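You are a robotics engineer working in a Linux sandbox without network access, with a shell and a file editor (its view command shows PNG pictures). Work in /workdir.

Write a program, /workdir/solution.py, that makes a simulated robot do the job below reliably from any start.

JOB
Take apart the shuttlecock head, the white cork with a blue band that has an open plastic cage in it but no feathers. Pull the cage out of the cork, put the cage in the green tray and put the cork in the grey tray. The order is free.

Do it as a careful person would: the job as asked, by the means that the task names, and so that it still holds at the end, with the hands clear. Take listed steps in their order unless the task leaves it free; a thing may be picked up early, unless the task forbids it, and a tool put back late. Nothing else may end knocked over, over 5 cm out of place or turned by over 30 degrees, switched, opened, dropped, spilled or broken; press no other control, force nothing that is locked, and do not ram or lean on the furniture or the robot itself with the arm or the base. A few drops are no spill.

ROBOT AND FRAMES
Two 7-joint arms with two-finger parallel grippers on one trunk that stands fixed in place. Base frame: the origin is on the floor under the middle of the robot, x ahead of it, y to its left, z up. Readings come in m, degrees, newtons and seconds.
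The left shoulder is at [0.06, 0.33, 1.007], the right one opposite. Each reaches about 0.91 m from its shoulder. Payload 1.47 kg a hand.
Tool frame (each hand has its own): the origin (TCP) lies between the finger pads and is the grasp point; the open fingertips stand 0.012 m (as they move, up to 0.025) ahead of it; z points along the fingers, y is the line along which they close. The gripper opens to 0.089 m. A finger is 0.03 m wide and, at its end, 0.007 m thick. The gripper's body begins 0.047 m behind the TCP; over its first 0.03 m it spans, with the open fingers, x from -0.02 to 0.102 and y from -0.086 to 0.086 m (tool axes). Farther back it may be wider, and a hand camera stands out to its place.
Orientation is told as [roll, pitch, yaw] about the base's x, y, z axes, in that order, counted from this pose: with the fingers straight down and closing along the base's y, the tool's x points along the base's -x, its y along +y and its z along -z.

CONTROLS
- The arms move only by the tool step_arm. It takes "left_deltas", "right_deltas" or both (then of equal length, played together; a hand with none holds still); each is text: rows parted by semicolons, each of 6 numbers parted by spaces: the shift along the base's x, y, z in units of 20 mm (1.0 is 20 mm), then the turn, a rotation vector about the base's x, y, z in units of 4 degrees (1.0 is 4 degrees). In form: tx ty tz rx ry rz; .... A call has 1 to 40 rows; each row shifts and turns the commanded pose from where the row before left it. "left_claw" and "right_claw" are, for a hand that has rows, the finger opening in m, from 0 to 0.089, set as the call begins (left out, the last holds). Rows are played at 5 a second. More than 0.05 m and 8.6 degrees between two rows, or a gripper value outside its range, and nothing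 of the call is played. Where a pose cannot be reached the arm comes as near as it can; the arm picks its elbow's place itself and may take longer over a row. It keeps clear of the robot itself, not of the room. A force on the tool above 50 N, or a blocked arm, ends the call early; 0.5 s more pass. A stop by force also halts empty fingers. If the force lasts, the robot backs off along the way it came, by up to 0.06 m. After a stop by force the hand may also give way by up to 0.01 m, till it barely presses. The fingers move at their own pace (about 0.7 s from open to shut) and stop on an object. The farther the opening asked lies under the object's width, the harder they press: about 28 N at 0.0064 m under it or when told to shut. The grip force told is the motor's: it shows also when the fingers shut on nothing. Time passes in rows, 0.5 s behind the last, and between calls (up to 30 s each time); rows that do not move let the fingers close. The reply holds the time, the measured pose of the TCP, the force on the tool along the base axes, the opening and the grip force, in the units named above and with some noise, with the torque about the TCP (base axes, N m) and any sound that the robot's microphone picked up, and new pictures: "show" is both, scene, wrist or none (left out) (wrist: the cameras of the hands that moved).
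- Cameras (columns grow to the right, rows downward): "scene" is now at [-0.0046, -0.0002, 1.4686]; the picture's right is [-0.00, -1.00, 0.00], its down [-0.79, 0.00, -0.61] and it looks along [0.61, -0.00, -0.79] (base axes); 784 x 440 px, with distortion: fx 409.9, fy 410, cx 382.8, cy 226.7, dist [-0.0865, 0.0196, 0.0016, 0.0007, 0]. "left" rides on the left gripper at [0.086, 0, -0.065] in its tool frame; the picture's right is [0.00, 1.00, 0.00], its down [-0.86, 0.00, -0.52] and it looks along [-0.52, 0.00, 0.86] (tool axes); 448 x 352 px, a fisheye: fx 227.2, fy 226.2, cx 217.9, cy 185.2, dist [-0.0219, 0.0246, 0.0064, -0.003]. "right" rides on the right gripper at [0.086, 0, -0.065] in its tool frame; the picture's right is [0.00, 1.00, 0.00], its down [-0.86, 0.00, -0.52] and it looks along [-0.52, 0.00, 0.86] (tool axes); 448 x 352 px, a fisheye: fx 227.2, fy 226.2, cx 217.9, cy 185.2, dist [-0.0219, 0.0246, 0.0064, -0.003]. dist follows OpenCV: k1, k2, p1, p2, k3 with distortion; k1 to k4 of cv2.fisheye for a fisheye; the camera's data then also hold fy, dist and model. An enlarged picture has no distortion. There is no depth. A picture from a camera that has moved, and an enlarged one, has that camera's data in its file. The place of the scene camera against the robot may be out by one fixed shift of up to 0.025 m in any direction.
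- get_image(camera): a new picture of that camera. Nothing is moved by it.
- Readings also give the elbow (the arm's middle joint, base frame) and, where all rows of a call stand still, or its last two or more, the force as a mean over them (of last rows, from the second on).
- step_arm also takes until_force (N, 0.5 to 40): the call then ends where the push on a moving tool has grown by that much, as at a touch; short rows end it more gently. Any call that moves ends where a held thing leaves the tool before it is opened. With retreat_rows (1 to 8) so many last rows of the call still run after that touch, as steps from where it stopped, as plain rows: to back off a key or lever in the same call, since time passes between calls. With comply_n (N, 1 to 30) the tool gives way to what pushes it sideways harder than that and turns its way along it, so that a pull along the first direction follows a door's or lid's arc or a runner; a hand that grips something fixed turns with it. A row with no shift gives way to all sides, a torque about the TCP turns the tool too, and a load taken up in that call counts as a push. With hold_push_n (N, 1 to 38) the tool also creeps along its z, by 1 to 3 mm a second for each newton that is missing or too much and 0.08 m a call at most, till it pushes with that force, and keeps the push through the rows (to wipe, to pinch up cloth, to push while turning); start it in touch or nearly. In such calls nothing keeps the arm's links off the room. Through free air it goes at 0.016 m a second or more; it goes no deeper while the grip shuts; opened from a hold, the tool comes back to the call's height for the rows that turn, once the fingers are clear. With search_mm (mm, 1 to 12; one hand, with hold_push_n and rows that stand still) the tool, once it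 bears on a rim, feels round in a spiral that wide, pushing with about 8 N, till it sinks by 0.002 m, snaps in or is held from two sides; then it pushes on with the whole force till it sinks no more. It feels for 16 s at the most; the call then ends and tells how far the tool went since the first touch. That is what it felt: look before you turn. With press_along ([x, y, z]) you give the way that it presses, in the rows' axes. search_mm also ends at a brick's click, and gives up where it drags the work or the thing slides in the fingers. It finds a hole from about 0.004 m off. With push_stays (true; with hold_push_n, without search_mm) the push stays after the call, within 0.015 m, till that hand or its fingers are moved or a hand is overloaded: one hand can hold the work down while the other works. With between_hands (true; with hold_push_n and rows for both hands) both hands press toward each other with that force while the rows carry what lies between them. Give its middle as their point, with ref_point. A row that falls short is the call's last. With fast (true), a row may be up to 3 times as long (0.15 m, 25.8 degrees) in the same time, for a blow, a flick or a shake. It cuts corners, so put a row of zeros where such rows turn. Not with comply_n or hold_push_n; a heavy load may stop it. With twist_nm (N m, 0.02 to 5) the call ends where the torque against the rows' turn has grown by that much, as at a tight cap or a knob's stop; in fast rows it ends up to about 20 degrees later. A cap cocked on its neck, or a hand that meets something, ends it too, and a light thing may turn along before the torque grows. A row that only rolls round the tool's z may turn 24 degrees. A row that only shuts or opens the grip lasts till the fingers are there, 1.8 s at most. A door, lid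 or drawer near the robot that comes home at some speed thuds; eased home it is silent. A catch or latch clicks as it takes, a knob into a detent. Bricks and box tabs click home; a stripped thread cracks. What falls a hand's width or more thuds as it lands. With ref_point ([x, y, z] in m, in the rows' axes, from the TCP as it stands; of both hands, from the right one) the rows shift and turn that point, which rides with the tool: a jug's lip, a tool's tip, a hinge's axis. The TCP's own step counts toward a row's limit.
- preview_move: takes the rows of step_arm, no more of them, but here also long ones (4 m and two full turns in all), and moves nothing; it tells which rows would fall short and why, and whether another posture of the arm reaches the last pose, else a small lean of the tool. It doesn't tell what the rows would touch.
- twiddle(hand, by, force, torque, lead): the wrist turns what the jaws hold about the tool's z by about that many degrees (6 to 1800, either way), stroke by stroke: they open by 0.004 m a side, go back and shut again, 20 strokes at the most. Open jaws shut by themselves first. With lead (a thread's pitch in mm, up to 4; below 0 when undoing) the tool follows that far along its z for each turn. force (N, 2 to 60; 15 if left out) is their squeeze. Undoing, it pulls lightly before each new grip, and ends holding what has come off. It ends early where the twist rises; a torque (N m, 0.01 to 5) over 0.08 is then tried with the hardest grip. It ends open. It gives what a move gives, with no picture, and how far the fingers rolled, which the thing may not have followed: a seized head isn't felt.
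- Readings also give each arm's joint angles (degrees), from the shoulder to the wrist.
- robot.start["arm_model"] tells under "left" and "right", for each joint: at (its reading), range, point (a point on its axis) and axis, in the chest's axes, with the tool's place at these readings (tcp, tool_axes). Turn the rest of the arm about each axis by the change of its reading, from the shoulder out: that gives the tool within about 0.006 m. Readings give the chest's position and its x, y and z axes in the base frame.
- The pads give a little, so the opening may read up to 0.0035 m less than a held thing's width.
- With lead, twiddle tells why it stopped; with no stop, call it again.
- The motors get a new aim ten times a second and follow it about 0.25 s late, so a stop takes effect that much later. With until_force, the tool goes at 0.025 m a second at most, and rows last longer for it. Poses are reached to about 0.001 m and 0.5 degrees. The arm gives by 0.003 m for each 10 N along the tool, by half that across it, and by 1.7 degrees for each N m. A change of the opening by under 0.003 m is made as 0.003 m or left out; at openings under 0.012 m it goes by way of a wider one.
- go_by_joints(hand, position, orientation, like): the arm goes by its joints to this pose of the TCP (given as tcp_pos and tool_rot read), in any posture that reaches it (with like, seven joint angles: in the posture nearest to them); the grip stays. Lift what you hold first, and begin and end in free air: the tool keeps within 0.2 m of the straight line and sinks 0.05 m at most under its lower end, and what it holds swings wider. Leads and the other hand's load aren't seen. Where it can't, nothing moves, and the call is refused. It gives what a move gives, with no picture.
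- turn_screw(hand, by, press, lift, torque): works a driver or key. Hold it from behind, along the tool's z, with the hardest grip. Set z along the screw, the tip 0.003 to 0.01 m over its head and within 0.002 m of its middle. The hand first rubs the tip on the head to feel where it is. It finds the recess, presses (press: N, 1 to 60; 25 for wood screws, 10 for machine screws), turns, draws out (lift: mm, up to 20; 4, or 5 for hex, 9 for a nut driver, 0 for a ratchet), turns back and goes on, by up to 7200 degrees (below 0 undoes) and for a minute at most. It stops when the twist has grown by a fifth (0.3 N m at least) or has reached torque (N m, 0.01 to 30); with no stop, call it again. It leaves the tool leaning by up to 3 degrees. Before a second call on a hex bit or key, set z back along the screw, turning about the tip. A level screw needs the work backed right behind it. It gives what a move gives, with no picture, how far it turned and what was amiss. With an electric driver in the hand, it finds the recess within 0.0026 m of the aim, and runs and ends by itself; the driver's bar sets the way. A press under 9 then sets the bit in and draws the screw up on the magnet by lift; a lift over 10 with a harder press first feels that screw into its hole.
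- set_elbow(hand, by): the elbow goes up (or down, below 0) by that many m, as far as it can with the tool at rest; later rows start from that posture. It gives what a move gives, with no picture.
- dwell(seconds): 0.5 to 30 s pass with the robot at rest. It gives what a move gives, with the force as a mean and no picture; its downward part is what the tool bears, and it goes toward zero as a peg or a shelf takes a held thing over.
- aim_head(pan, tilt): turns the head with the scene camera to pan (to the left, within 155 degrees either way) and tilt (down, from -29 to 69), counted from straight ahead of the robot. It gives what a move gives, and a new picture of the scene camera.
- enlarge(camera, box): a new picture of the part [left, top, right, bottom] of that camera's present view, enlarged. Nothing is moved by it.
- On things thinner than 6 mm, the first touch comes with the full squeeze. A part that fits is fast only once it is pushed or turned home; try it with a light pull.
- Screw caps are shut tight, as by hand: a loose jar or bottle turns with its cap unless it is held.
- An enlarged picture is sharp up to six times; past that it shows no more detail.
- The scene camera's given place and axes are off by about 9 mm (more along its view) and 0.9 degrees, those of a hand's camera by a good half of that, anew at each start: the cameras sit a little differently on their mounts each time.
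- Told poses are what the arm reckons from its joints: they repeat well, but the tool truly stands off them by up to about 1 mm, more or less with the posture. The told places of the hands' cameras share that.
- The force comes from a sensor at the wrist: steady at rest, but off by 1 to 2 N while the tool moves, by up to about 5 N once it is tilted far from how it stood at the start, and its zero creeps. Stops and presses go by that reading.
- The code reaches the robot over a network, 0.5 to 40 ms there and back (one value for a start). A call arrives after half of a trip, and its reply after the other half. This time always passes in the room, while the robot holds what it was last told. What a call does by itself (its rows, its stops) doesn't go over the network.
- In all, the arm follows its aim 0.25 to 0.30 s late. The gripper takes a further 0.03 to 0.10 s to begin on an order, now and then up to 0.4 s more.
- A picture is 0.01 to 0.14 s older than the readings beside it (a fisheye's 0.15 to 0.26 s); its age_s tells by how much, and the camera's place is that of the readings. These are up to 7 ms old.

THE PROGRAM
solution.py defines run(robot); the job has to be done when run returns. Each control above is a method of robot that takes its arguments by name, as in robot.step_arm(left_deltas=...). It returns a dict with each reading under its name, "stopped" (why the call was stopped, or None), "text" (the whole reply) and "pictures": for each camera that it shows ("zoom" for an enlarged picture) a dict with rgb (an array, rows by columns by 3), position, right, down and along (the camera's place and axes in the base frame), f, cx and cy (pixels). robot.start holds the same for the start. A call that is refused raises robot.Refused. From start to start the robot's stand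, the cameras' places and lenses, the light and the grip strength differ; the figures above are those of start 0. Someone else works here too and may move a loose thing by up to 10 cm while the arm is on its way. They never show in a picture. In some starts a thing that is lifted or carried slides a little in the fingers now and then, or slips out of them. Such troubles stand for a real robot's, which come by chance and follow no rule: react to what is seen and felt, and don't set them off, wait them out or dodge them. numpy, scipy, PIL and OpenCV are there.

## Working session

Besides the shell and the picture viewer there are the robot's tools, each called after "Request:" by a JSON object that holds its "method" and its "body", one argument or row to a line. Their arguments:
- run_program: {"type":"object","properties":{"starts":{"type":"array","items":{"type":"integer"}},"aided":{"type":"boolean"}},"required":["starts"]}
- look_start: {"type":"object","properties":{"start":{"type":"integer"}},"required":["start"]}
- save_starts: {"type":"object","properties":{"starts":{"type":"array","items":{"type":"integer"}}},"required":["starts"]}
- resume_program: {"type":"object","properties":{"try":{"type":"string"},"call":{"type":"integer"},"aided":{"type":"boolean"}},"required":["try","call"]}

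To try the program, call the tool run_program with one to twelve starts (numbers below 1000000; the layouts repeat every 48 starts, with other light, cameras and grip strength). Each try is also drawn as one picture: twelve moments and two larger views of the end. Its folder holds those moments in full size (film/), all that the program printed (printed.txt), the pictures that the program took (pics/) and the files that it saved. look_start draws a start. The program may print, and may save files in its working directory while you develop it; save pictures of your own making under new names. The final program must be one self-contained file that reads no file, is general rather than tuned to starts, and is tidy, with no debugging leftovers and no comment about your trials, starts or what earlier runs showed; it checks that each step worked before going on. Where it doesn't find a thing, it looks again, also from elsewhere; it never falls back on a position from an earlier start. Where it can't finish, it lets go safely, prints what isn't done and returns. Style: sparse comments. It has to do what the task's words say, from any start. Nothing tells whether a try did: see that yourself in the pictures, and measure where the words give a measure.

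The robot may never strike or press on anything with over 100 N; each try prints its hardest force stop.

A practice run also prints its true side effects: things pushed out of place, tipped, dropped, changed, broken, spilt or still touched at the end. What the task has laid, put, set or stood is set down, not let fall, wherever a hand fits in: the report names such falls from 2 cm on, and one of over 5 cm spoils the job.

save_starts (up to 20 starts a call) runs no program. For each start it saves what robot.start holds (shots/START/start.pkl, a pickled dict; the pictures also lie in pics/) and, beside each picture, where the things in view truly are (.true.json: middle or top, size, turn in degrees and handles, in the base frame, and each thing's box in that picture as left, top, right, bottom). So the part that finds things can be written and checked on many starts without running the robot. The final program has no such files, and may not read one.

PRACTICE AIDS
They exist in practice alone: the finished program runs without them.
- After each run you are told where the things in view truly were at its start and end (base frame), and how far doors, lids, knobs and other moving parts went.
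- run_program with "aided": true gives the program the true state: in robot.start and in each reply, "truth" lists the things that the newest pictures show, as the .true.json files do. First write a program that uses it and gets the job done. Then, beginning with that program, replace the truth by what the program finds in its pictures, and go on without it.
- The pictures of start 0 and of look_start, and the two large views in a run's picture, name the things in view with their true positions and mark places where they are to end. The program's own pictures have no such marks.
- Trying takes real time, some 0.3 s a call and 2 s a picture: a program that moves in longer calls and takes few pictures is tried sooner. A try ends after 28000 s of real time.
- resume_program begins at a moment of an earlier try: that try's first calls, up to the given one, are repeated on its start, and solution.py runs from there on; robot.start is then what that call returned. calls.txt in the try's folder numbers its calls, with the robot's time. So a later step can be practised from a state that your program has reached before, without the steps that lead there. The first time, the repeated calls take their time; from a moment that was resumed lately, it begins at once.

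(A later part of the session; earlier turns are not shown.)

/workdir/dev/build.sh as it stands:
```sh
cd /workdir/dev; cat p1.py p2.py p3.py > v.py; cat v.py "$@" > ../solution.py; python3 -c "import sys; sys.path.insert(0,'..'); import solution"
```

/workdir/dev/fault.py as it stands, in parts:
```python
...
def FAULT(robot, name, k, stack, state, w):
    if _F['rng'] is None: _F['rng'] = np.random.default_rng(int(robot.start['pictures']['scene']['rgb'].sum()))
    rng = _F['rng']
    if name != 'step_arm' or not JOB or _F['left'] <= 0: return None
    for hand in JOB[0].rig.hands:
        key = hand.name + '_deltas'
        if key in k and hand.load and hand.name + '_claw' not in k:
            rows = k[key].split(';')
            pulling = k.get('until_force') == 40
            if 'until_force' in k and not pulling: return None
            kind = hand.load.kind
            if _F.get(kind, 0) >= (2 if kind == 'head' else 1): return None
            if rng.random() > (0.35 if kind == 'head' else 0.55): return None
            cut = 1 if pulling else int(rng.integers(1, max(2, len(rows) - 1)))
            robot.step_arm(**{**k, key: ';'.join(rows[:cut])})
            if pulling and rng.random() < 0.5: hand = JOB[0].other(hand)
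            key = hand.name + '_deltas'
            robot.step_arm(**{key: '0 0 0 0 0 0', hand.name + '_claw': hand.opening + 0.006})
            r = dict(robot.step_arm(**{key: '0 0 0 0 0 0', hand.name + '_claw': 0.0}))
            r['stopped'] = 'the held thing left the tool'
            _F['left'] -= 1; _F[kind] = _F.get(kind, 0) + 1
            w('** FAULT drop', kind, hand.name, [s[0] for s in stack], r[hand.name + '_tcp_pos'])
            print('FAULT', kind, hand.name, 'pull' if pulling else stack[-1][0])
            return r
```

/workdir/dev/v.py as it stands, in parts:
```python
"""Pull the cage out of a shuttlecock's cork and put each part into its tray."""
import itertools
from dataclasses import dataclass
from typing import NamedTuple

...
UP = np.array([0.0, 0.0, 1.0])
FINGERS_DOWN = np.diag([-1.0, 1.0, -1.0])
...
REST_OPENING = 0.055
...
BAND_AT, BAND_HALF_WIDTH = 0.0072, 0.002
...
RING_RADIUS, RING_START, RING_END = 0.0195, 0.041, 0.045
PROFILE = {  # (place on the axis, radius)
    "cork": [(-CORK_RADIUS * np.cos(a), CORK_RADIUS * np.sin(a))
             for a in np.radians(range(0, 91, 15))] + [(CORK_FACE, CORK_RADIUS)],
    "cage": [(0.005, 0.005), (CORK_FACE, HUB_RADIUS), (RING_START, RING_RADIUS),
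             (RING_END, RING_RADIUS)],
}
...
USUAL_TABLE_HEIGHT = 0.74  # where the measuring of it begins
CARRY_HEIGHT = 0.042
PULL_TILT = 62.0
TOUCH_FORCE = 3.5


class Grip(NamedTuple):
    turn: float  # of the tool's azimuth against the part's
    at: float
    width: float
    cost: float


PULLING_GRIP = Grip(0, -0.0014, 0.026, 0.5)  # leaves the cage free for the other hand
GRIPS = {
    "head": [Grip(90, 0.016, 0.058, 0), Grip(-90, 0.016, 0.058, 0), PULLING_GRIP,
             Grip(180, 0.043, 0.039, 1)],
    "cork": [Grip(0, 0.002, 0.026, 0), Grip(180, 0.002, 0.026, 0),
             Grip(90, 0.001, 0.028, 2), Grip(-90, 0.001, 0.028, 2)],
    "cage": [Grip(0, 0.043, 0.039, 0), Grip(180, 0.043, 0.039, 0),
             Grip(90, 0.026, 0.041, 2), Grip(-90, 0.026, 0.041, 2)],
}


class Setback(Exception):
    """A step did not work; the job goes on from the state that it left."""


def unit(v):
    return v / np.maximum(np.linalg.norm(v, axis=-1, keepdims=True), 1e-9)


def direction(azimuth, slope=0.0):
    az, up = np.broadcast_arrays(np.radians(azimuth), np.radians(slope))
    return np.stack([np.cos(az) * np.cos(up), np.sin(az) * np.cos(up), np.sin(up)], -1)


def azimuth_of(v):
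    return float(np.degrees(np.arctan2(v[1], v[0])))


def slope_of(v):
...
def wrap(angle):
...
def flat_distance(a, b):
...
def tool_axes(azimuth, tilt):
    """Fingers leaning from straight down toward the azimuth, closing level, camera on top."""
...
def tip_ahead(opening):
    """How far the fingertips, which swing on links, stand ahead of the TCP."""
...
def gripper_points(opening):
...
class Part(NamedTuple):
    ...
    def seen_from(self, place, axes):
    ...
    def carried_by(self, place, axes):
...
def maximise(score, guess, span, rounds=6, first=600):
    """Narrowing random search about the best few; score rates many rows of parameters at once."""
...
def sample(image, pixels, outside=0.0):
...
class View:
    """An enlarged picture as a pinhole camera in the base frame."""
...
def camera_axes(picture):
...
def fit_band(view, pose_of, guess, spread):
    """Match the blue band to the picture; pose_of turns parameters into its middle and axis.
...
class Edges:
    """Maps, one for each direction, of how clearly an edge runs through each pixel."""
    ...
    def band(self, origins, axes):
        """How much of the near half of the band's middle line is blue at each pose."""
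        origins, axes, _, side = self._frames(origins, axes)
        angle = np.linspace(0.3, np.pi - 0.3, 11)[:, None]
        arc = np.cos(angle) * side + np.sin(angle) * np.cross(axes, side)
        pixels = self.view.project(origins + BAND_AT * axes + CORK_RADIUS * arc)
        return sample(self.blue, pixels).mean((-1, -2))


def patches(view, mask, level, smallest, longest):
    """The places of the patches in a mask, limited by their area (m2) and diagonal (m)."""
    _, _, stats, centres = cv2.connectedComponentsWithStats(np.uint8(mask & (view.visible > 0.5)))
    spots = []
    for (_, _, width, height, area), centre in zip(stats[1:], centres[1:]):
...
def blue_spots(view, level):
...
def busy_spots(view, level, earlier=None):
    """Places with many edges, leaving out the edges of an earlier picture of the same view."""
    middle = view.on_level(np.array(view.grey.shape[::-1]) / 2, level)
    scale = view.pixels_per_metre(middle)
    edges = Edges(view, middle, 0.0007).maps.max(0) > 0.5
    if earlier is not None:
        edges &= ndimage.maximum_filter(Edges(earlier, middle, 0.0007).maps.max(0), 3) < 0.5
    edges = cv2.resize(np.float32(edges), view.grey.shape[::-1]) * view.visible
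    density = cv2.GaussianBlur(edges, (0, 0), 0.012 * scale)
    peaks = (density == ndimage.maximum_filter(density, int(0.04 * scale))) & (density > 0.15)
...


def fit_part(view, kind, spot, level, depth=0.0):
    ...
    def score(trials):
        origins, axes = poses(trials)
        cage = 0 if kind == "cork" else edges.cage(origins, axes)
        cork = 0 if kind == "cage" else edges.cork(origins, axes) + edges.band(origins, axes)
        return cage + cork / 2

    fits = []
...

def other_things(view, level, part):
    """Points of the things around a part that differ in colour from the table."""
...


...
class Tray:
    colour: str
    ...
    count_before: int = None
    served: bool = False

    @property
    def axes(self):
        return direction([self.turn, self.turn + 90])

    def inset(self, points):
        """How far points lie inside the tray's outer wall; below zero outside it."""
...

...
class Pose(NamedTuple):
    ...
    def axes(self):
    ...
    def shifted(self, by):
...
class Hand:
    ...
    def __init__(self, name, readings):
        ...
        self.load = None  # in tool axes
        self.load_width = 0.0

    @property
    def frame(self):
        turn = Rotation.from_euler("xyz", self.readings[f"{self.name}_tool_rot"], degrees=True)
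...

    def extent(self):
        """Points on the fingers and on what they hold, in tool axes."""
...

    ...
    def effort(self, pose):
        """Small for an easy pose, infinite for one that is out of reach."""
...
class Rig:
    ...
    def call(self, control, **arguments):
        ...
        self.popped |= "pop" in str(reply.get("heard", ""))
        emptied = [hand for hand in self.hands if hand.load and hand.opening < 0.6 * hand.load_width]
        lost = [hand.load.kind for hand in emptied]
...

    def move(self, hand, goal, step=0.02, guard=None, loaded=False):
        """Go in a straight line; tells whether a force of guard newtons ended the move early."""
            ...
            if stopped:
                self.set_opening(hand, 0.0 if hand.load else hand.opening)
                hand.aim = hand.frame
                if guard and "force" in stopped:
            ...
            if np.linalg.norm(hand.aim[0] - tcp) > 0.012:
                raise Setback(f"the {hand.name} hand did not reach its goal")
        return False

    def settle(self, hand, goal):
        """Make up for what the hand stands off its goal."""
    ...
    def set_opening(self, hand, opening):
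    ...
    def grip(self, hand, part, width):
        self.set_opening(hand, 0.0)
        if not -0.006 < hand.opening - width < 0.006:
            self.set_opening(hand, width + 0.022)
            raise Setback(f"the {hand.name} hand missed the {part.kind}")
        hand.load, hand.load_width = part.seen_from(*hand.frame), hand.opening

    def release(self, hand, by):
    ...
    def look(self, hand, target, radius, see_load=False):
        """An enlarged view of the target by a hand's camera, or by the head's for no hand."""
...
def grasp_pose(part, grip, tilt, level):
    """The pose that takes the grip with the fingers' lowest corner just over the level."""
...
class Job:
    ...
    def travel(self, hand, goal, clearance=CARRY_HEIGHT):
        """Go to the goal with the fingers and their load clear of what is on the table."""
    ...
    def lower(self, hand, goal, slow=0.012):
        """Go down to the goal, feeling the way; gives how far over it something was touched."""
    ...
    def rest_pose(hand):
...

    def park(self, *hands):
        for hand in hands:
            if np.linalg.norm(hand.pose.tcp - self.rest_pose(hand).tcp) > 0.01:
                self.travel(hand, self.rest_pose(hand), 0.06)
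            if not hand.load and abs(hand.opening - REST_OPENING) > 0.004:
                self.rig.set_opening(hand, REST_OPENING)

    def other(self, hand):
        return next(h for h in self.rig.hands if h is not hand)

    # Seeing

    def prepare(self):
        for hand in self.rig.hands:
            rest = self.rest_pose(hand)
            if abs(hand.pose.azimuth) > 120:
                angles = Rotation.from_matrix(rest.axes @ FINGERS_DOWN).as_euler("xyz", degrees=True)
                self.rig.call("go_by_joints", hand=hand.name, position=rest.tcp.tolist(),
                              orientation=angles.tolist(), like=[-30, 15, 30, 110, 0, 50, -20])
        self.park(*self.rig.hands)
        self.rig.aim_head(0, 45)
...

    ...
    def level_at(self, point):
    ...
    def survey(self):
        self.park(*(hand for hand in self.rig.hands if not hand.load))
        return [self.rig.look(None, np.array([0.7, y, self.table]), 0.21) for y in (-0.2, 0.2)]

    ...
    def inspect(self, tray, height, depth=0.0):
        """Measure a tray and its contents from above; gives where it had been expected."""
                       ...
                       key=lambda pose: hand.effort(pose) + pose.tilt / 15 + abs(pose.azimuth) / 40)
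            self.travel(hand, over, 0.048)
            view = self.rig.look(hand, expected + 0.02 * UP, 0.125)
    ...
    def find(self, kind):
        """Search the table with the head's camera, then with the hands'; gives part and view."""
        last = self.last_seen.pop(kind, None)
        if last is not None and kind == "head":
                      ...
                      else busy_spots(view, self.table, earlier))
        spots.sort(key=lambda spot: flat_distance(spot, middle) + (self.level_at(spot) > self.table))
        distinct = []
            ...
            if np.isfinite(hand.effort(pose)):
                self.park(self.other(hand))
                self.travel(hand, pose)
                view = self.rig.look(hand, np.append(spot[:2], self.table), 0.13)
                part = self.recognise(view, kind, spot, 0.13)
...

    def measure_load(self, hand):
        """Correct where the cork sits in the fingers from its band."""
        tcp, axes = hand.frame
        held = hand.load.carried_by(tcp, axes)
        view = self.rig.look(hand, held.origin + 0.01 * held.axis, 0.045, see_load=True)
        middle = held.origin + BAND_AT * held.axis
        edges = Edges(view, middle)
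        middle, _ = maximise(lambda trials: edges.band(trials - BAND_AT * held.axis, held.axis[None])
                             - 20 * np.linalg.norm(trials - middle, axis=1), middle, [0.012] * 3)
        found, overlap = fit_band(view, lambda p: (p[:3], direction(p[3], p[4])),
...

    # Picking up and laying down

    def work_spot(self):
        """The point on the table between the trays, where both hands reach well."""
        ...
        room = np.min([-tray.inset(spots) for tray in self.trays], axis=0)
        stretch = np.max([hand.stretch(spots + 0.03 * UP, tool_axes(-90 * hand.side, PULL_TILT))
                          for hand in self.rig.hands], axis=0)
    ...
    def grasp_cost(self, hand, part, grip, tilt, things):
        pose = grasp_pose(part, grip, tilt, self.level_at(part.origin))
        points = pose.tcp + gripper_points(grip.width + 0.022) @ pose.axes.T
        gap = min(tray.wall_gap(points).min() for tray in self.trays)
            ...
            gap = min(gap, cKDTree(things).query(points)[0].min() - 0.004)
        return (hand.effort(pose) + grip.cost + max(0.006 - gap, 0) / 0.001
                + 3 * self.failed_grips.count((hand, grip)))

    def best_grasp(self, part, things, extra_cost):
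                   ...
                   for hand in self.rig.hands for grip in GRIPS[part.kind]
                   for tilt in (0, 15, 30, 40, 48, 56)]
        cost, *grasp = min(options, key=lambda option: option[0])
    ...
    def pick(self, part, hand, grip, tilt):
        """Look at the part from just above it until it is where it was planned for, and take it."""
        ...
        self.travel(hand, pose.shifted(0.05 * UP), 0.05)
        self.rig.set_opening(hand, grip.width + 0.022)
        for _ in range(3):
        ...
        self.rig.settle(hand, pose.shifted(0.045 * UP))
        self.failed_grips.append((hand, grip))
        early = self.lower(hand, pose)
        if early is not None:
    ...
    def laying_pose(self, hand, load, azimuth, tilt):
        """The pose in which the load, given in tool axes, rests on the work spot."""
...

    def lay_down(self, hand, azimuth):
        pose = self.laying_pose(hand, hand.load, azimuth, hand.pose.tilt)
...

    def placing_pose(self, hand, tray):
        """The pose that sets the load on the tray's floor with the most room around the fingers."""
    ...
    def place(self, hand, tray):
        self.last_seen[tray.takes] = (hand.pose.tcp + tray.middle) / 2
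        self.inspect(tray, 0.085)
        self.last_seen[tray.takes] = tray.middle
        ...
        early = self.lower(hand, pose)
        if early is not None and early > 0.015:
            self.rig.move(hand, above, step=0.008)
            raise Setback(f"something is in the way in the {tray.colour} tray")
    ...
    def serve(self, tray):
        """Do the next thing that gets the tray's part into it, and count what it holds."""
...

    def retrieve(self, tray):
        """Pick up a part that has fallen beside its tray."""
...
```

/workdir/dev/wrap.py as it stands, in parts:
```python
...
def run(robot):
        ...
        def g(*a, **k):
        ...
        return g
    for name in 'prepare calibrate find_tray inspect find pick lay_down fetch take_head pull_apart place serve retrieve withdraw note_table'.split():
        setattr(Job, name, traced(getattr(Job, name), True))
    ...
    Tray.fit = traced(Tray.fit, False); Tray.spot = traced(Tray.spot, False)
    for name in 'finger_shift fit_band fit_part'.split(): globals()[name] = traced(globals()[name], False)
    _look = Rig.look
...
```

```bash
cd /workdir/dev && python3 - <<'E'
import re
def sub(s, a, b):
    assert s.count(a) == 1, (s.count(a), a)
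    return s.replace(a, b)
def between(s, a, b, new):
    i = s.index(a); j = s.index(b, i)
    return s[:i] + new + s[j:]

s=open('p1.py').read()
s=sub(s,'import itertools\n','import itertools\nfrom contextlib import suppress\n')
s=sub(s,'CARRY_HEIGHT = 0.042\nPULL_TILT = 62.0\n','CARRY_HEIGHT = 0.048\n')
s=between(s,'class Grip(NamedTuple)','def unit(v)','''class Grip(NamedTuple):
    turn: float  # of the tool's azimuth against the part's
    at: float
    width: float
    opening: float
    cost: float


def slanted_grips(turn, at, width, slants):
    """Grips across a round part; the slanted ones reach farther, and the part mostly falls in line."""
    return [Grip(turn + sign * slant, at, width, width + 0.022 + slant / 2500, (slant / 18) ** 2)
            for slant in slants for sign in ((1, -1) if slant else (1,))]


PULLING_GRIPS = slanted_grips(0, -0.0014, 0.026, (0, 10, 20, 30))  # leave the cage free
RING_GRIPS = slanted_grips(180, 0.043, 0.039, (0, 15, 30))
GRIPS = {
    "head": PULLING_GRIPS + RING_GRIPS + [Grip(turn, 0.019, 0.061, 0.084, 3)
                                          for turn in (65, -65, 115, -115)],
    "cork": (slanted_grips(0, 0.002, 0.026, (0, 20)) + slanted_grips(180, 0.002, 0.026, (0, 20))
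             + [Grip(turn, 0.001, 0.027, 0.05, 2) for turn in (60, -60, 90, -90, 120, -120)]),
    "cage": (RING_GRIPS + slanted_grips(0, 0.043, 0.039, (0, 15))
             + [Grip(turn, 0.026, 0.042, 0.068, 3) for turn in (65, -65, 115, -115)]),
}


class Setback(Exception):
    """A step did not work; the job goes on from the state that it left."""


class FellShort(Setback):
    """An arm did not reach its goal."""


''')
open('p1.py','w').write(s)

s=open('p2.py').read()
s=sub(s,'''        return sample(self.blue, pixels).mean((-1, -2))
''','''        return sample(self.blue, pixels).mean((-1, -2))

    def part(self, kind, origins, axes):
        cage = 0 if kind == "cork" else self.cage(origins, axes)
        cork = 0 if kind == "cage" else self.cork(origins, axes) + self.band(origins, axes)
        return cage + cork / 2
''')
s=sub(s,'''        origins, axes = poses(trials)
        cage = 0 if kind == "cork" else edges.cage(origins, axes)
        cork = 0 if kind == "cage" else edges.cork(origins, axes) + edges.band(origins, axes)
        return cage + cork / 2
''','''        return edges.part(kind, *poses(trials))
''')
s=between(s,'    edges = Edges(view, middle, 0.0007)','    peaks = ','''
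    def clearness(picture):
        return cv2.resize(Edges(picture, middle, 0.0007).maps.max(0), view.grey.shape[::-1])

    edges = clearness(view) > 0.5
    if earlier is not None:
        edges &= ndimage.maximum_filter(clearness(earlier), 3) < 0.5
    density = cv2.GaussianBlur(edges * view.visible, (0, 0), 0.012 * scale)
''')
s=sub(s,'def other_things(','''def fit_held(view, part):
    """The true pose of a cork or head that is held about as given; None if it does not show."""
    edges = Edges(view, part.origin)
    across = np.linalg.svd(part.axis[None])[2][1:]

    def poses(trials):
        return part.origin + trials[..., :3], unit(part.axis + trials[..., 3:] @ across)

    def score(trials):
        return (edges.part(part.kind, *poses(trials))
                - np.linalg.norm(trials * [8, 8, 8, 0.1, 0.1], axis=1))

    def band_pose(parameters):
        origin, axis = poses(parameters)
        return origin + BAND_AT * axis, axis

    best, _ = maximise(score, np.zeros(5), [0.010] * 3 + [0.55] * 2, 4, 16000)
    best, _ = maximise(score, best, [0.004] * 3 + [0.12] * 2, 8, 3000)
    play = 0.3 if part.kind == "cork" else 0.005
    best, overlap = fit_band(view, band_pose, best, [0.0005] * 3 + [play] * 2)
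    if overlap < 0.6 or (part.kind == "head" and edges.cage(*poses(best[None]))[0] < 0.3):
        return None
    return Part(part.kind, *poses(best))


def other_things(''')
open('p2.py','w').write(s)

s=open('p3.py').read()
s=sub(s,'''        self.load_width = 0.0
''','''        self.load_width = 0.0
        self.fumbled = False
        self.wrist_at_rest = None
''')
s=sub(s,'''    def extent(self):''','''    @property
    def wrist(self):
        return np.array(self.readings[f"{self.name}_joint angles"][4:])

    def extent(self):''')
s=between(s,'        emptied = [hand','    def move(self','''        stopped = reply["stopped"] or ""
        lost = []
        for hand in self.hands:
            told = f"{hand.name} hand" in stopped and "force" not in stopped
            if hand.load and (told or hand.opening < hand.load_width - 0.008):
                lost.append(hand.load.kind)
                hand.load, hand.fumbled = None, True
        if lost or stopped or control == "go_by_joints":
            for hand in self.hands:
                hand.aim = hand.frame
        if lost:
            raise Setback(f"the {' and the '.join(lost)} slipped out of the grip")
        return reply

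''')
s=sub(s,'''                self.set_opening(hand, 0.0 if hand.load else hand.opening)
''','''                self.call("dwell", seconds=0.7)
''')
s=sub(s,'raise Setback(f"the {hand.name} hand did not reach its goal")','raise FellShort(f"the {hand.name} hand did not reach its goal")')
s=between(s,'        if not -0.006 < hand.opening','        hand.load, hand.load_width','''        if abs(hand.opening - width) > 0.0065:
            hand.fumbled = True
            raise Setback(f"the {hand.name} hand missed the {part.kind}")
''')
s=between(s,'    def park(self','    def other(self','''    def park(self, *hands):
        for hand in hands:
            rest, parked_before = self.rest_pose(hand), hand.wrist_at_rest is not None
            if parked_before and np.linalg.norm(hand.pose.tcp - rest.tcp) > 0.01:
                with suppress(FellShort):
                    self.travel(hand, rest, 0.06)
            if not parked_before or abs(hand.wrist - hand.wrist_at_rest).max() > 30:
                angles = Rotation.from_matrix(rest.axes @ FINGERS_DOWN).as_euler("xyz", degrees=True)
                self.rig.call("go_by_joints", hand=hand.name, position=rest.tcp.tolist(),
                              orientation=angles.tolist(), like=[-30, 15, 30, 110, 0, 50, -20])
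                hand.wrist_at_rest = hand.wrist
            if not hand.load and abs(hand.opening - REST_OPENING) > 0.004:
                self.rig.set_opening(hand, REST_OPENING)

    def let_go(self, hand):
        """Open a hand and draw it back along its fingers, so that none of them hooks the cage."""
        self.rig.release(hand, 0.02)
        self.rig.move(hand, hand.pose.shifted(-0.04 * hand.pose.axes[:, 2]), step=0.008)

''')
s=between(s,'''        for hand in self.rig.hands:
            rest = self.rest_pose(hand)
            if abs''','        self.park(*self.rig.hands)','')
s=sub(s,'''        return [self.rig.look(None, np.array([0.7, y, self.table]), 0.21) for y in (-0.2, 0.2)]''',
'''        return [self.rig.look(None, [0.7, y, USUAL_TABLE_HEIGHT] - self.rig.scene_error, 0.21)
                for y in (-0.2, 0.2)]''')
s=sub(s,'self.travel(hand, over, 0.048)','self.travel(hand, over)')
s=between(s,'        last = self.last_seen.pop','        spots.sort(','''        middle = self.last_seen.get(kind, self.work_spot())
        spots = []
        for view, earlier in zip(self.survey(), self.first_survey):
            spots += (blue_spots(view, self.table) if kind == "head"
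                      else busy_spots(view, self.table, earlier))
''')
s=between(s,'    def measure_load','    # Picking up','''    def measure_load(self, hand):
        """Correct where the load sits in the fingers; tells whether it showed."""
        held = hand.load.carried_by(*hand.frame)
        seen = fit_held(self.rig.look(hand, held.origin + 0.015 * held.axis, 0.05, True), held)
        if seen:
            hand.load = seen.seen_from(*hand.frame)
        return seen is not None

''')
s=sub(s,'tool_axes(-90 * hand.side, PULL_TILT))','tool_axes(-90 * hand.side, 62))')
s=sub(s,'gripper_points(grip.width + 0.022)','gripper_points(grip.opening)')
s=sub(s,'''        return (hand.effort(pose) + grip.cost + max(0.006 - gap, 0) / 0.001
                + 3 * self.failed_grips.count((hand, grip)))''','''        failures = sum(0.5 + 2 * (tried == grip) for by, tried in self.failed_grips if by is hand)
        return hand.effort(pose) + grip.cost + max(0.006 - gap, 0) / 0.001 + failures''')
s=sub(s,'for tilt in (0, 15, 30, 40, 48, 56)]','for tilt in (0, 15, 30, 45, 56)]')
s=sub(s,'''        self.park(self.other(hand))
        pose = grasp_pose(''','''        self.park(self.other(hand))
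        self.failed_grips.append((hand, grip))
        pose = grasp_pose(''')
s=sub(s,'''        self.failed_grips.append((hand, grip))
        early =''','''        early =''')
s=sub(s,'self.rig.set_opening(hand, grip.width + 0.022)','self.rig.set_opening(hand, grip.opening)')
s=between(s,'    def lay_down(self','    def placing_pose','''    def put_down(self, hand):
        """Go down until the load or the fingers are on what is below, and let go."""
        fingers = hand.pose.tcp + gripper_points(hand.opening) @ hand.pose.axes.T
        drop = fingers[:, 2].min() - self.level_at(hand.pose.tcp) - 0.003
        if drop > 0.002:
            self.lower(hand, hand.pose.shifted(-drop * UP))
        self.let_go(hand)

    def lay_down(self, hand, azimuth):
        self.last_seen[hand.load.kind] = self.work_spot()
        with suppress(FellShort):
            self.travel(hand, self.laying_pose(hand, hand.load, azimuth, hand.pose.tilt))
        self.put_down(hand)

    def take(self, kind, taker, serves):
        """Pick a part up with the taker in a grip that serves, or else lay it where that is easy."""
        part, view = self.find(kind)
        things = other_things(view, self.table, part)
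        if abs(part.axis[2]) > 0.97:
            azimuth = azimuth_of(part.origin - taker.shoulder)
            part = part._replace(axis=direction(azimuth, 0.99 * slope_of(part.axis)))
        easy = -60 * taker.side + 180 * (kind == "cage")

        def best_turn(hand, grip, tilt):
            pose = grasp_pose(part, grip, tilt, self.level_at(part.origin))
            load = part.seen_from(pose.tcp, pose.axes)
            return min((hand.effort(self.laying_pose(hand, load, azimuth, tilt))
                        + (wrap(azimuth - grip.turn - easy) / 45) ** 2, azimuth)
                       for azimuth in range(-120, 121, 15))

        def extra_cost(hand, grip, tilt):
            if hand is taker and serves(grip, tilt):
                return abs(tilt - (45 if kind == "head" else 15)) / 25
            return 5 + best_turn(hand, grip, tilt)[0] + abs(tilt - 40) / 60

        hand, grip, tilt = self.best_grasp(part, things, extra_cost)
        self.pick(part, hand, grip, tilt)
        if hand is not taker or not serves(grip, tilt):
            self.lay_down(hand, best_turn(hand, grip, tilt)[1])

    # The job's steps

    def present(self, holder):
        """Hold the head over the work spot, with the cage toward the other hand."""
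        self.travel(holder, holder.pose)
        self.measure_load(holder)
        head = holder.load
        tilt = np.clip(90 - np.degrees(np.arctan2(head.axis[0], head.axis[2])) / 2, 50, 72)
        azimuth = -90 * holder.side - azimuth_of(tool_axes(0, tilt) @ head.axis)
        place = self.work_spot()
        self.last_seen = dict.fromkeys(PROFILE, place)
        self.travel(holder, Pose(place - tool_axes(azimuth, tilt) @ head.origin, azimuth, tilt))

    def pull_apart(self, holder, puller):
        def ring_grip():
            head = holder.load.carried_by(*holder.frame)
            tcp = head.origin + (RING_START - 0.012 + tip_ahead(2 * RING_RADIUS)) * head.axis
            return head, Pose(tcp, azimuth_of(-head.axis), 90 - slope_of(head.axis))

        head, pose = ring_grip()
        self.rig.set_opening(puller, 0.07)
        self.travel(puller, pose.shifted(0.045 * head.axis))
        seen = self.measure_load(holder)
        head, pose = ring_grip()
        if not seen or not 40 < pose.tilt < 85:
            raise Setback("the head has shifted in the fingers")
        self.rig.move(puller, pose.shifted(0.025 * head.axis), step=0.008)
        self.rig.settle(puller, pose.shifted(0.025 * head.axis))
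        if self.rig.move(puller, pose, 0.004, TOUCH_FORCE):
            raise Setback("the fingers bumped on their way to the cage")
        self.rig.grip(puller, head, 2 * RING_RADIUS)
        slack = puller.force
        for distance in (0.035, 0.05, 0.065, 0.08):
            stuck = self.rig.move(puller, pose.shifted(distance * head.axis), 0.003, 40, loaded=True)
            pull = np.linalg.norm(puller.force - slack)
            if pull < 5:
                self.note_apart()
                return
            if stuck or pull > 38:
                break
        self.rig.move(puller, pose, step=0.005, loaded=True)
        self.let_go(puller)
        raise Setback("the cage did not come out")

    def note_apart(self):
        self.apart = True
        for kind, hand in self.hand_for.items():
            if hand.load:
                hand.load = hand.load._replace(kind=kind)

    def take_apart(self):
        holder, puller = self.hand_for["cork"], self.hand_for["cage"]
        self.clear_hands()
        self.take("head", holder, lambda grip, tilt: grip in PULLING_GRIPS and tilt >= 45)
        if holder.load:
            self.present(holder)
            self.rig.popped = False
            try:
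                self.pull_apart(holder, puller)
            finally:
                if self.rig.popped:
                    self.note_apart()

''')
s=sub(s,'self.inspect(tray, 0.085)','self.inspect(tray, 0.078)')
s=sub(s,'''        if early is not None and early > 0.015:
''','''        if early is not None and early > 0.015 and tray.bumps < 2:
            tray.bumps += 1
''')
s=s[:s.index('    def retrieve(self')]+'''    def sort_parts(self):
        for hand in self.rig.hands:
            if hand.load and self.hand_for[hand.load.kind] is not hand:
                self.lay_down(hand, hand.pose.azimuth)
        waiting = [tray for tray in self.trays[::-1] if not tray.served]
        for tray in sorted(waiting, key=lambda tray: self.hand_for[tray.takes].load is None):
            self.serve(tray)
        for tray in waiting:
            if not tray.served:
                self.take(tray.takes, self.hand_for[tray.takes], lambda grip, tilt: True)
                break

    def next_step(self):
        self.free_fingers()
        if not self.ready:
            self.prepare()
        elif not self.apart:
            self.take_apart()
        else:
            self.sort_parts()

    def undone(self):
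        steps = [] if self.apart else ["the cage is still in the cork"]
        return steps + [f"the {tray.takes} is not in the {tray.colour} tray"
                        for tray in self.trays if not tray.served]

    def free_fingers(self):
        """Set down whatever the fingers may have caught after a miss or a slip."""
        for hand in self.rig.hands:
            if hand.fumbled:
                hand.fumbled = False
                self.rig.call("dwell", seconds=0.7)
                if hand.opening > 0.0005:
                    self.put_down(hand)

    def clear_hands(self):
        """Get both hands empty and out of the way."""
        self.free_fingers()
        for hand in sorted(self.rig.hands[::-1], key=lambda hand: hand.load is not None):
            if flat_distance(hand.pose.tcp, self.other(hand).pose.tcp) < 0.15 and not self.apart:
                self.let_go(hand)
            elif hand.load:
                self.lay_down(hand, hand.pose.azimuth)
            self.park(hand)


def run(robot):
    def attempt(step):
        try:
            step()
        except (Setback, robot.Refused) as trouble:
            print("Setback:", trouble)
            return False
        return True

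    job = Job(robot)
    for _ in range(20):
        attempt(job.next_step)
        if not job.undone():
            break
    for _ in range(3):
        if attempt(job.clear_hands):
            break
    print("Not done: " + "; ".join(job.undone()) if job.undone() else "Done.")
'''
open('p3.py','w').write(s)
s=open('p2.py').read()
s=sub(s,'    served: bool = False\n','    bumps: int = 0\n    served: bool = False\n')
open('p2.py','w').write(s)
s=open('wrap.py').read()
s=s.replace('lay_down fetch take_head pull_apart place serve retrieve withdraw note_table','lay_down put_down take present pull_apart place serve let_go note_table').replace('finger_shift fit_band fit_part','finger_shift fit_band fit_part fit_held')
open('wrap.py','w').write(s)
E
sh build.sh wrap.py fault.py
cat > rp.py <<'E'
from data import *
from v import *
import os,time
np.set_printoptions(precision=3,suppress=True,linewidth=170)
def views(run):
    L=load(run)
    for i,e in enumerate(L):
        def mk(e=e,i=i):
            v=View(e['pic'],np.array(e['place']),camera_axes(e['pic']))
            f=f'{run}/vis{i}.png'
            if os.path.exists(f): v.visible=np.float32(cv2.imread(f,0)>127)
            return v
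        e['view']=mk; e['i']=i
    return L
E
cat > ev7.py <<'E'
from rp import *
for r in sorted(glob.glob('/workdir/runs/009_*')):
    L=[e for e in views(r) if e['kind']=='measure_load']
    out=[]
    for e,kind,rel in ((L[0],'head',0),(L[0],'head',22),(L[1],'cork',0),(L[1],'cork',22)):
        p=Part(kind,np.array([0,0,.763]),direction(rel,9)); g=grasp_pose(p,Grip(-rel,-.0014,.026,0,0),45,.75)
        ld=p.seen_from(g.tcp+(rel>0)*np.array([.003,0,.006]),g.axes); t0=time.time()
        f=fit_held(e['view'](),ld.carried_by(*e['right'][:2]))
        if f is None: out.append('None'); continue
        q=f.seen_from(*e['right'][:2]).carried_by(g.tcp,g.axes)
        out.append('%5.1f %4.1f %4.1f %3.0f %3.0f'%(*((q.origin-p.origin)*1000),azimuth_of(q.axis),slope_of(q.axis)))
    print(r[-3:],' | '.join(out),round(time.time()-t0,1))
E
python3 ev7.py
```

```text
104   0.4  0.1 -1.0   0  10 |   0.4 -0.7 -1.9   2  10 |   0.2  0.4 -0.8   0   9 |  -0.4  0.5 -8.9   0   5 0.2
105   0.3 -0.7 -1.7  -0  10 |   0.3 -1.2 -2.5  -0  10 |  -0.8 -0.1 -1.0  -1  12 |  -1.8 -0.2 -9.4  -0   8 0.2
106   0.4 -0.8 -0.4   2   9 |   0.4 -1.0 -1.2   2   9 |  -0.2 -0.4 -0.4   1   7 |  -1.1 -0.6 -7.2   0   4 0.3
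107  -0.2  0.4 -2.1  -1   8 |  -0.2 -0.6 -1.3  -0   8 |  -0.0 -0.6 -1.1   1   8 |  -0.4 -0.9 -7.9   1   5 0.3
108  -0.4  0.2  0.2  -0   9 |  -0.1 -0.4 -0.7   0  10 |   0.2  0.2 -1.4  -1  14 |   0.1 -0.7 -9.2  -0  12 0.3
109  -1.0 -0.1 -2.2   1   9 |  -0.7 -0.0 -4.6  -1  10 |  -1.1  0.7 -1.0  -0   8 |  -1.7  0.3 -9.3  -0   6 0.3
110   0.8 -0.0 -0.3   1   9 |   0.9 -0.4 -1.1  -0   9 |   0.4  0.2 -2.1   0   7 |   0.4 -0.2 -5.2   0   6 0.3
111   0.3 -0.1 -0.6   0   9 |   0.4 -0.8 -1.3   1   9 |   0.5  0.4 -2.7   1   8 |   0.7  0.6 -6.7   0   7 0.3
112   0.4 -0.1 -0.5   1   8 |   0.4 -0.6 -0.9   1   8 |  -0.0  0.3 -0.6  -0   7 |  -0.5 -0.3 -5.6  -0   4 0.2
113  -0.0  0.7 -2.0  -0   9 |   0.0 -0.5 -3.8   2   9 |  -0.3  0.4 -1.7   0  16 |  -1.2 -0.1 -9.5   0  12 0.3
114  -0.4 -0.4 -2.0   1  12 |  -0.6 -0.9 -3.1   1  11 |  -0.7  0.4 -1.1  -0  10 |  -1.6 -0.2 -8.7  -1   7 0.3
115  -1.1 -0.6 -0.9  -0   9 |  -0.9 -0.9 -3.6  -1  10 |  -1.4  0.0 -0.7  -1   8 |  -2.8 -1.0 -9.1  -1   4 0.2
```

```bash
cd /workdir/dev && python3 - <<'E'
s=open('p2.py').read()
s=s.replace('''    play = 0.3 if part.kind == "cork" else 0.005
    best, overlap = fit_band(view, band_pose, best, [0.0005] * 3 + [play] * 2)
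''','''    shift, turn = (0.003, 0.3) if part.kind == "cork" else (0.0005, 0.005)
    best, overlap = fit_band(view, band_pose, best, [shift] * 3 + [turn] * 2)
''')
open('p2.py','w').write(s)
s=open('fault.py').read()
s=s.replace("r['stopped'] = 'the held thing left the tool'","r['stopped'] = f'stopped in row 3 ({hand.name} hand): the held thing left the tool'")
open('fault.py','w').write(s)
E
sh build.sh wrap.py fault.py; python3 ev7.py | cut -c55-
```

```text
|  -0.1  1.1 -6.2  -0   7 |   0.2  0.5 -8.2  -0   9 0.3
|  -1.7  0.7 -8.0  -1   9 |  -2.0  0.7 -10.8  -1   7 0.4
|  -0.8  0.1 -5.4  -0   6 |  -0.8 -0.4 -6.2   0   5 0.3
|  -0.1 -0.3 -8.4   1   7 |  -0.1 -0.8 -11.3   1   7 0.2
|   0.3  0.2 -7.0  -1  14 |   0.3 -0.5 -11.8  -0  12 0.3
|  -1.3  0.8 -6.3  -0   7 |  -1.4  0.6 -10.5  -1   7 0.3
|   0.5  0.2 -1.0   0   7 |   0.6 -0.1 -2.5   0   7 0.3
|   0.8  0.8 -4.6   0   8 |   0.9  0.6 -6.2   0   8 0.3
|  -0.2  0.6 -3.6  -0   6 |  -0.4 -0.5 -6.9   0   5 0.3
|  -0.7  0.5 -7.3   0  14 |  -1.4  0.3 -12.7  -0  11 0.2
|  -1.4  0.2 -6.1  -0   8 |  -1.4 -0.5 -7.5  -0   8 0.4
|  -2.3 -0.0 -5.6  -1   6 |  -2.8 -0.6 -10.0  -1   4 0.3
```

Request:
{"method": "run_program", "body": {
  "starts": [101,102,103,104,105],
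  "aided": true
}}

```text
start 101: the program ran to its end; ended at 313 s after 179 calls; force stops 0; side effects: none; picture: runs/013_start101/film.png
truly, at the start (base frame, m): head cork middle [0.773, -0.039, 0.763], turned 84.0 degrees; stalk frame middle [0.776, -0.013, 0.766], turned 84.0 degrees; frames tray middle [0.62, 0.13, 0.767], turned -90.0 degrees; corks tray middle [0.64, -0.25, 0.765], turned -90.0 degrees; blue-banded cork middle [0.622, -0.211, 0.765], turned 70.0 degrees; blue-banded cork middle [0.657, -0.213, 0.765], turned -70.0 degrees; blue-banded cork middle [0.653, -0.246, 0.765], turned -55.0 degrees; blue-banded cork middle [0.649, -0.279, 0.765], turned -40.0 degrees; stalk frame middle [0.625, 0.175, 0.774], turned -90.0 degrees; clear tape roll middle [0.777, -0.202, 0.757], turned -90.0 degrees
truly, at the end (base frame, m): head cork middle [0.622, -0.277, 0.766], turned -147.0 degrees; stalk frame middle [0.624, 0.119, 0.774], turned 5.0 degrees; frames tray middle [0.62, 0.13, 0.767], turned -90.0 degrees; corks tray middle [0.64, -0.25, 0.765], turned -90.0 degrees; feather middle [0.652, 0.391, 0.752], turned 178.0 degrees; feather middle [0.65, 0.375, 0.752], turned 167.0 degrees; feather middle [0.678, 0.373, 0.759], turned 120.0 degrees; feather middle [0.657, 0.35, 0.762], turned 153.0 degrees; feather middle [0.683, 0.376, 0.755], turned 176.0 degrees; feather middle [0.675, 0.354, 0.761], turned 178.0 degrees; feather middle [0.669, 0.332, 0.767], turned 157.0 degrees; feather middle [0.644, 0.346, 0.752], turned -174.0 degrees; feather middle [0.708, 0.391, 0.753], turned 142.0 degrees; feather middle [0.669, 0.314, 0.768], turned 175.0 degrees; feather middle [0.647, 0.326, 0.753], turned -168.0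 degrees; feather middle [0.641, 0.325, 0.761], turned -122.0 degrees
FAULT head right travel
Setback: the head slipped out of the grip
FAULT head right travel
Setback: the head slipped out of the grip
FAULT cage left place
Setback: the cage slipped out of the grip
FAULT cork right travel
Setback: the cork slipped out of the grip
Setback: the cork is no longer where it was seen
Setback: the cork is no longer where it was seen
Setback: the cork is no longer where it was seen
Done.

start 102: the program ran to its end; ended at 230 s after 131 calls; force stops 0; side effects: none; picture: runs/013_start102/film.png
truly, at the start (base frame, m): head cork middle [0.723, 0.011, 0.763], turned 84.0 degrees; stalk frame middle [0.726, 0.037, 0.766], turned 84.0 degrees; frames tray middle [0.57, 0.18, 0.767], turned -90.0 degrees; corks tray middle [0.59, -0.2, 0.765], turned -90.0 degrees; blue-banded cork middle [0.572, -0.161, 0.765], turned 70.0 degrees; blue-banded cork middle [0.599, -0.229, 0.765], turned -40.0 degrees; blue-banded cork middle [0.603, -0.196, 0.765], turned -55.0 degrees; blue-banded cork middle [0.607, -0.163, 0.765], turned -70.0 degrees; stalk frame middle [0.575, 0.225, 0.774], turned -90.0 degrees; clear tape roll middle [0.727, -0.152, 0.757], turned -90.0 degrees
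truly, at the end (base frame, m): head cork middle [0.571, -0.222, 0.766], turned -120.0 degrees; stalk frame middle [0.555, 0.147, 0.769], turned 139.0 degrees; frames tray middle [0.57, 0.18, 0.767], turned -90.0 degrees; corks tray middle [0.59, -0.2, 0.765], turned -90.0 degrees; feather middle [0.607, 0.4, 0.762], turned 153.0 degrees; feather middle [0.633, 0.426, 0.755], turned 176.0 degrees; feather middle [0.619, 0.382, 0.767], turned 157.0 degrees; feather middle [0.625, 0.404, 0.761], turned 178.0 degrees; feather middle [0.602, 0.441, 0.752], turned 178.0 degrees; feather middle [0.6, 0.425, 0.752], turned 167.0 degrees; feather middle [0.658, 0.441, 0.753], turned 142.0 degrees; feather middle [0.619, 0.364, 0.768], turned 175.0 degrees; feather middle [0.643, 0.365, 0.769], turned -175.0 degrees; feather middle [0.594, 0.396, 0.752], turned -174.0 degrees; feather middle [0.623, 0.355, 0.762], turned 126.0 degrees; feather middle [0.591, 0.375, 0.761], turned -122.0 degrees
FAULT head right travel
Setback: the head slipped out of the grip
FAULT head right travel
Setback: the head slipped out of the grip
FAULT cork right travel
Setback: the cork slipped out of the grip
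Done.

start 103: the program ran to its end; ended at 220 s after 124 calls; force stops 0; side effects: none; picture: runs/013_start103/film.png
truly, at the start (base frame, m): head cork middle [0.823, 0.011, 0.763], turned 84.0 degrees; stalk frame middle [0.826, 0.037, 0.766], turned 84.0 degrees; frames tray middle [0.67, 0.18, 0.767], turned -90.0 degrees; corks tray middle [0.69, -0.2, 0.765], turned -90.0 degrees; stalk frame middle [0.675, 0.225, 0.774], turned -90.0 degrees; feather middle [0.717, 0.33, 0.761], turned -140.0 degrees; feather middle [0.71, 0.333, 0.752], turned -170.0 degrees; feather middle [0.691, 0.375, 0.761], turned -122.0 degrees; feather middle [0.719, 0.364, 0.768], turned 175.0 degrees; feather middle [0.694, 0.396, 0.752], turned -174.0 degrees; feather middle [0.719, 0.382, 0.767], turned 157.0 degrees; blue-banded cork middle [0.672, -0.161, 0.765], turned 70.0 degrees; feather middle [0.707, 0.4, 0.762], turned 153.0 degrees
truly, at the end (base frame, m): head cork middle [0.675, -0.188, 0.766], turned 97.0 degrees; stalk frame middle [0.674, 0.141, 0.769], turned -155.0 degrees; frames tray middle [0.67, 0.18, 0.767], turned -90.0 degrees; corks tray middle [0.69, -0.2, 0.765], turned -90.0 degrees; feather middle [0.7, 0.425, 0.752], turned 167.0 degrees; feather middle [0.702, 0.441, 0.752], turned 178.0 degrees; feather middle [0.707, 0.4, 0.762], turned 153.0 degrees; feather middle [0.694, 0.396, 0.752], turned -174.0 degrees; feather middle [0.719, 0.382, 0.767], turned 157.0 degrees; feather middle [0.691, 0.375, 0.761], turned -122.0 degrees; feather middle [0.725, 0.404, 0.761], turned 178.0 degrees; feather middle [0.697, 0.376, 0.753], turned -168.0 degrees; feather middle [0.719, 0.364, 0.768], turned 175.0 degrees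; feather middle [0.733, 0.426, 0.755], turned 176.0 degrees; feather middle [0.743, 0.365, 0.769], turned -175.0 degrees; feather middle [0.712, 0.35, 0.752], turned -172.0 degrees
FAULT head right travel
Setback: the head slipped out of the grip
FAULT head right travel
Setback: the head slipped out of the grip
FAULT cage left travel
Setback: the cage slipped out of the grip
FAULT cork right travel
Setback: the cork slipped out of the grip
Done.

start 104: the program ran to its end; ended at 933 s after 511 calls; force stops 0; side effects: none; picture: runs/013_start104/film.png
truly, at the start (base frame, m): head cork middle [0.773, 0.011, 0.763], turned 84.0 degrees; stalk frame middle [0.776, 0.037, 0.766], turned 84.0 degrees; frames tray middle [0.62, 0.18, 0.767], turned -90.0 degrees; corks tray middle [0.64, -0.2, 0.765], turned -90.0 degrees; stalk frame middle [0.625, 0.225, 0.774], turned -90.0 degrees; blue-banded cork middle [0.622, -0.161, 0.765], turned 70.0 degrees; blue-banded cork middle [0.657, -0.163, 0.765], turned -70.0 degrees; blue-banded cork middle [0.653, -0.196, 0.765], turned -55.0 degrees; blue-banded cork middle [0.649, -0.229, 0.765], turned -40.0 degrees; feather middle [0.666, 0.33, 0.761], turned -140.0 degrees; feather middle [0.659, 0.333, 0.752], turned -170.0 degrees; feather middle [0.676, 0.331, 0.762], turned -145.0 degrees; feather middle [0.64, 0.375, 0.761], turned -122.0 degrees; feather middle [0.662, 0.35, 0.752], turned -172.0 degrees; feather middle [0.669, 0.364, 0.768], turned 175.0 degrees; feather middle [0.647, 0.377, 0.753], turned -168.0 degrees
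truly, at the end (base frame, m): head cork middle [0.636, -0.155, 0.784], turned -15.0 degrees; stalk frame middle [0.607, 0.181, 0.774], turned 150.0 degrees; frames tray middle [0.62, 0.18, 0.767], turned -90.0 degrees; corks tray middle [0.64, -0.2, 0.765], turned -90.0 degrees; feather middle [0.656, 0.4, 0.762], turned 153.0 degrees; feather middle [0.652, 0.441, 0.752], turned 178.0 degrees; feather middle [0.65, 0.425, 0.752], turned 167.0 degrees; feather middle [0.669, 0.382, 0.767], turned 157.0 degrees; feather middle [0.678, 0.424, 0.759], turned 120.0 degrees; feather middle [0.675, 0.404, 0.761], turned 178.0 degrees; feather middle [0.644, 0.396, 0.752], turned -174.0 degrees; feather middle [0.683, 0.426, 0.755], turned 176.0 degrees; feather middle [0.669, 0.364, 0.768], turned 175.0 degrees; feather middle [0.64, 0.375, 0.761], turned -122.0 degrees; feather middle [0.647, 0.377, 0.753], turned -168.0 degrees; feather middle [0.673, 0.355, 0.762], turned 126.0 degrees
FAULT head right travel
Setback: the head slipped out of the grip
FAULT head right travel
Setback: the head slipped out of the grip
FAULT cage left travel
Setback: the cage slipped out of the grip
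FAULT cork right travel
Setback: the cork slipped out of the grip
Setback: the cork was not found
Setback: the cork was not found
Setback: the cork was not found
Setback: the cork was not found
Setback: the cork was not found
Setback: the cork was not found
Setback: the cork was not found
Setback: the cork was not found
Setback: the cork was not found
Setback: the cork was not found
Setback: the cork was not found
Setback: the cork was not found
Setback: the cork was not found
Setback: the cork was not found
Not done: the cork is not in the grey tray

start 105: the program ran to its end; ended at 274 s after 151 calls; force stops 0; side effects: none; picture: runs/013_start105/film.png
truly, at the start (base frame, m): head cork middle [0.773, 0.061, 0.763], turned 84.0 degrees; stalk frame middle [0.776, 0.087, 0.766], turned 84.0 degrees; frames tray middle [0.62, 0.23, 0.767], turned -90.0 degrees; corks tray middle [0.64, -0.15, 0.765], turned -90.0 degrees; blue-banded cork middle [0.622, -0.111, 0.765], turned 70.0 degrees; blue-banded cork middle [0.649, -0.179, 0.765], turned -40.0 degrees; blue-banded cork middle [0.653, -0.146, 0.765], turned -55.0 degrees; blue-banded cork middle [0.657, -0.113, 0.765], turned -70.0 degrees; stalk frame middle [0.625, 0.275, 0.774], turned -90.0 degrees; feather middle [0.667, 0.38, 0.761], turned -140.0 degrees; feather middle [0.66, 0.383, 0.752], turned -170.0 degrees; feather middle [0.641, 0.425, 0.761], turned -122.0 degrees; feather middle [0.662, 0.4, 0.752], turned -172.0 degrees; feather middle [0.669, 0.414, 0.768], turned 175.0 degrees
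truly, at the end (base frame, m): head cork middle [0.621, -0.177, 0.767], turned -49.0 degrees; stalk frame middle [0.611, 0.194, 0.769], turned 152.0 degrees; frames tray middle [0.62, 0.23, 0.767], turned -90.0 degrees; corks tray middle [0.64, -0.15, 0.765], turned -90.0 degrees; feather middle [0.669, 0.432, 0.767], turned 157.0 degrees; feather middle [0.657, 0.45, 0.762], turned 153.0 degrees; feather middle [0.669, 0.414, 0.768], turned 175.0 degrees; feather middle [0.641, 0.425, 0.761], turned -122.0 degrees; feather middle [0.644, 0.446, 0.752], turned -174.0 degrees; feather middle [0.65, 0.475, 0.752], turned 167.0 degrees; feather middle [0.652, 0.491, 0.752], turned 178.0 degrees; feather middle [0.683, 0.476, 0.755], turned 176.0 degrees; feather middle [0.677, 0.399, 0.76], turned 165.0 degrees; feather middle [0.662, 0.4, 0.752], turned -172.0 degrees; feather middle [0.667, 0.38, 0.761], turned -140.0 degrees; feather middle [0.66, 0.383, 0.752], turned -170.0 degrees
FAULT head right travel
Setback: the head slipped out of the grip
FAULT head right travel
Setback: the head slipped out of the grip
FAULT cage left travel
Setback: the cage slipped out of the grip
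FAULT cork right travel
Setback: the cork slipped out of the grip
Done.
```

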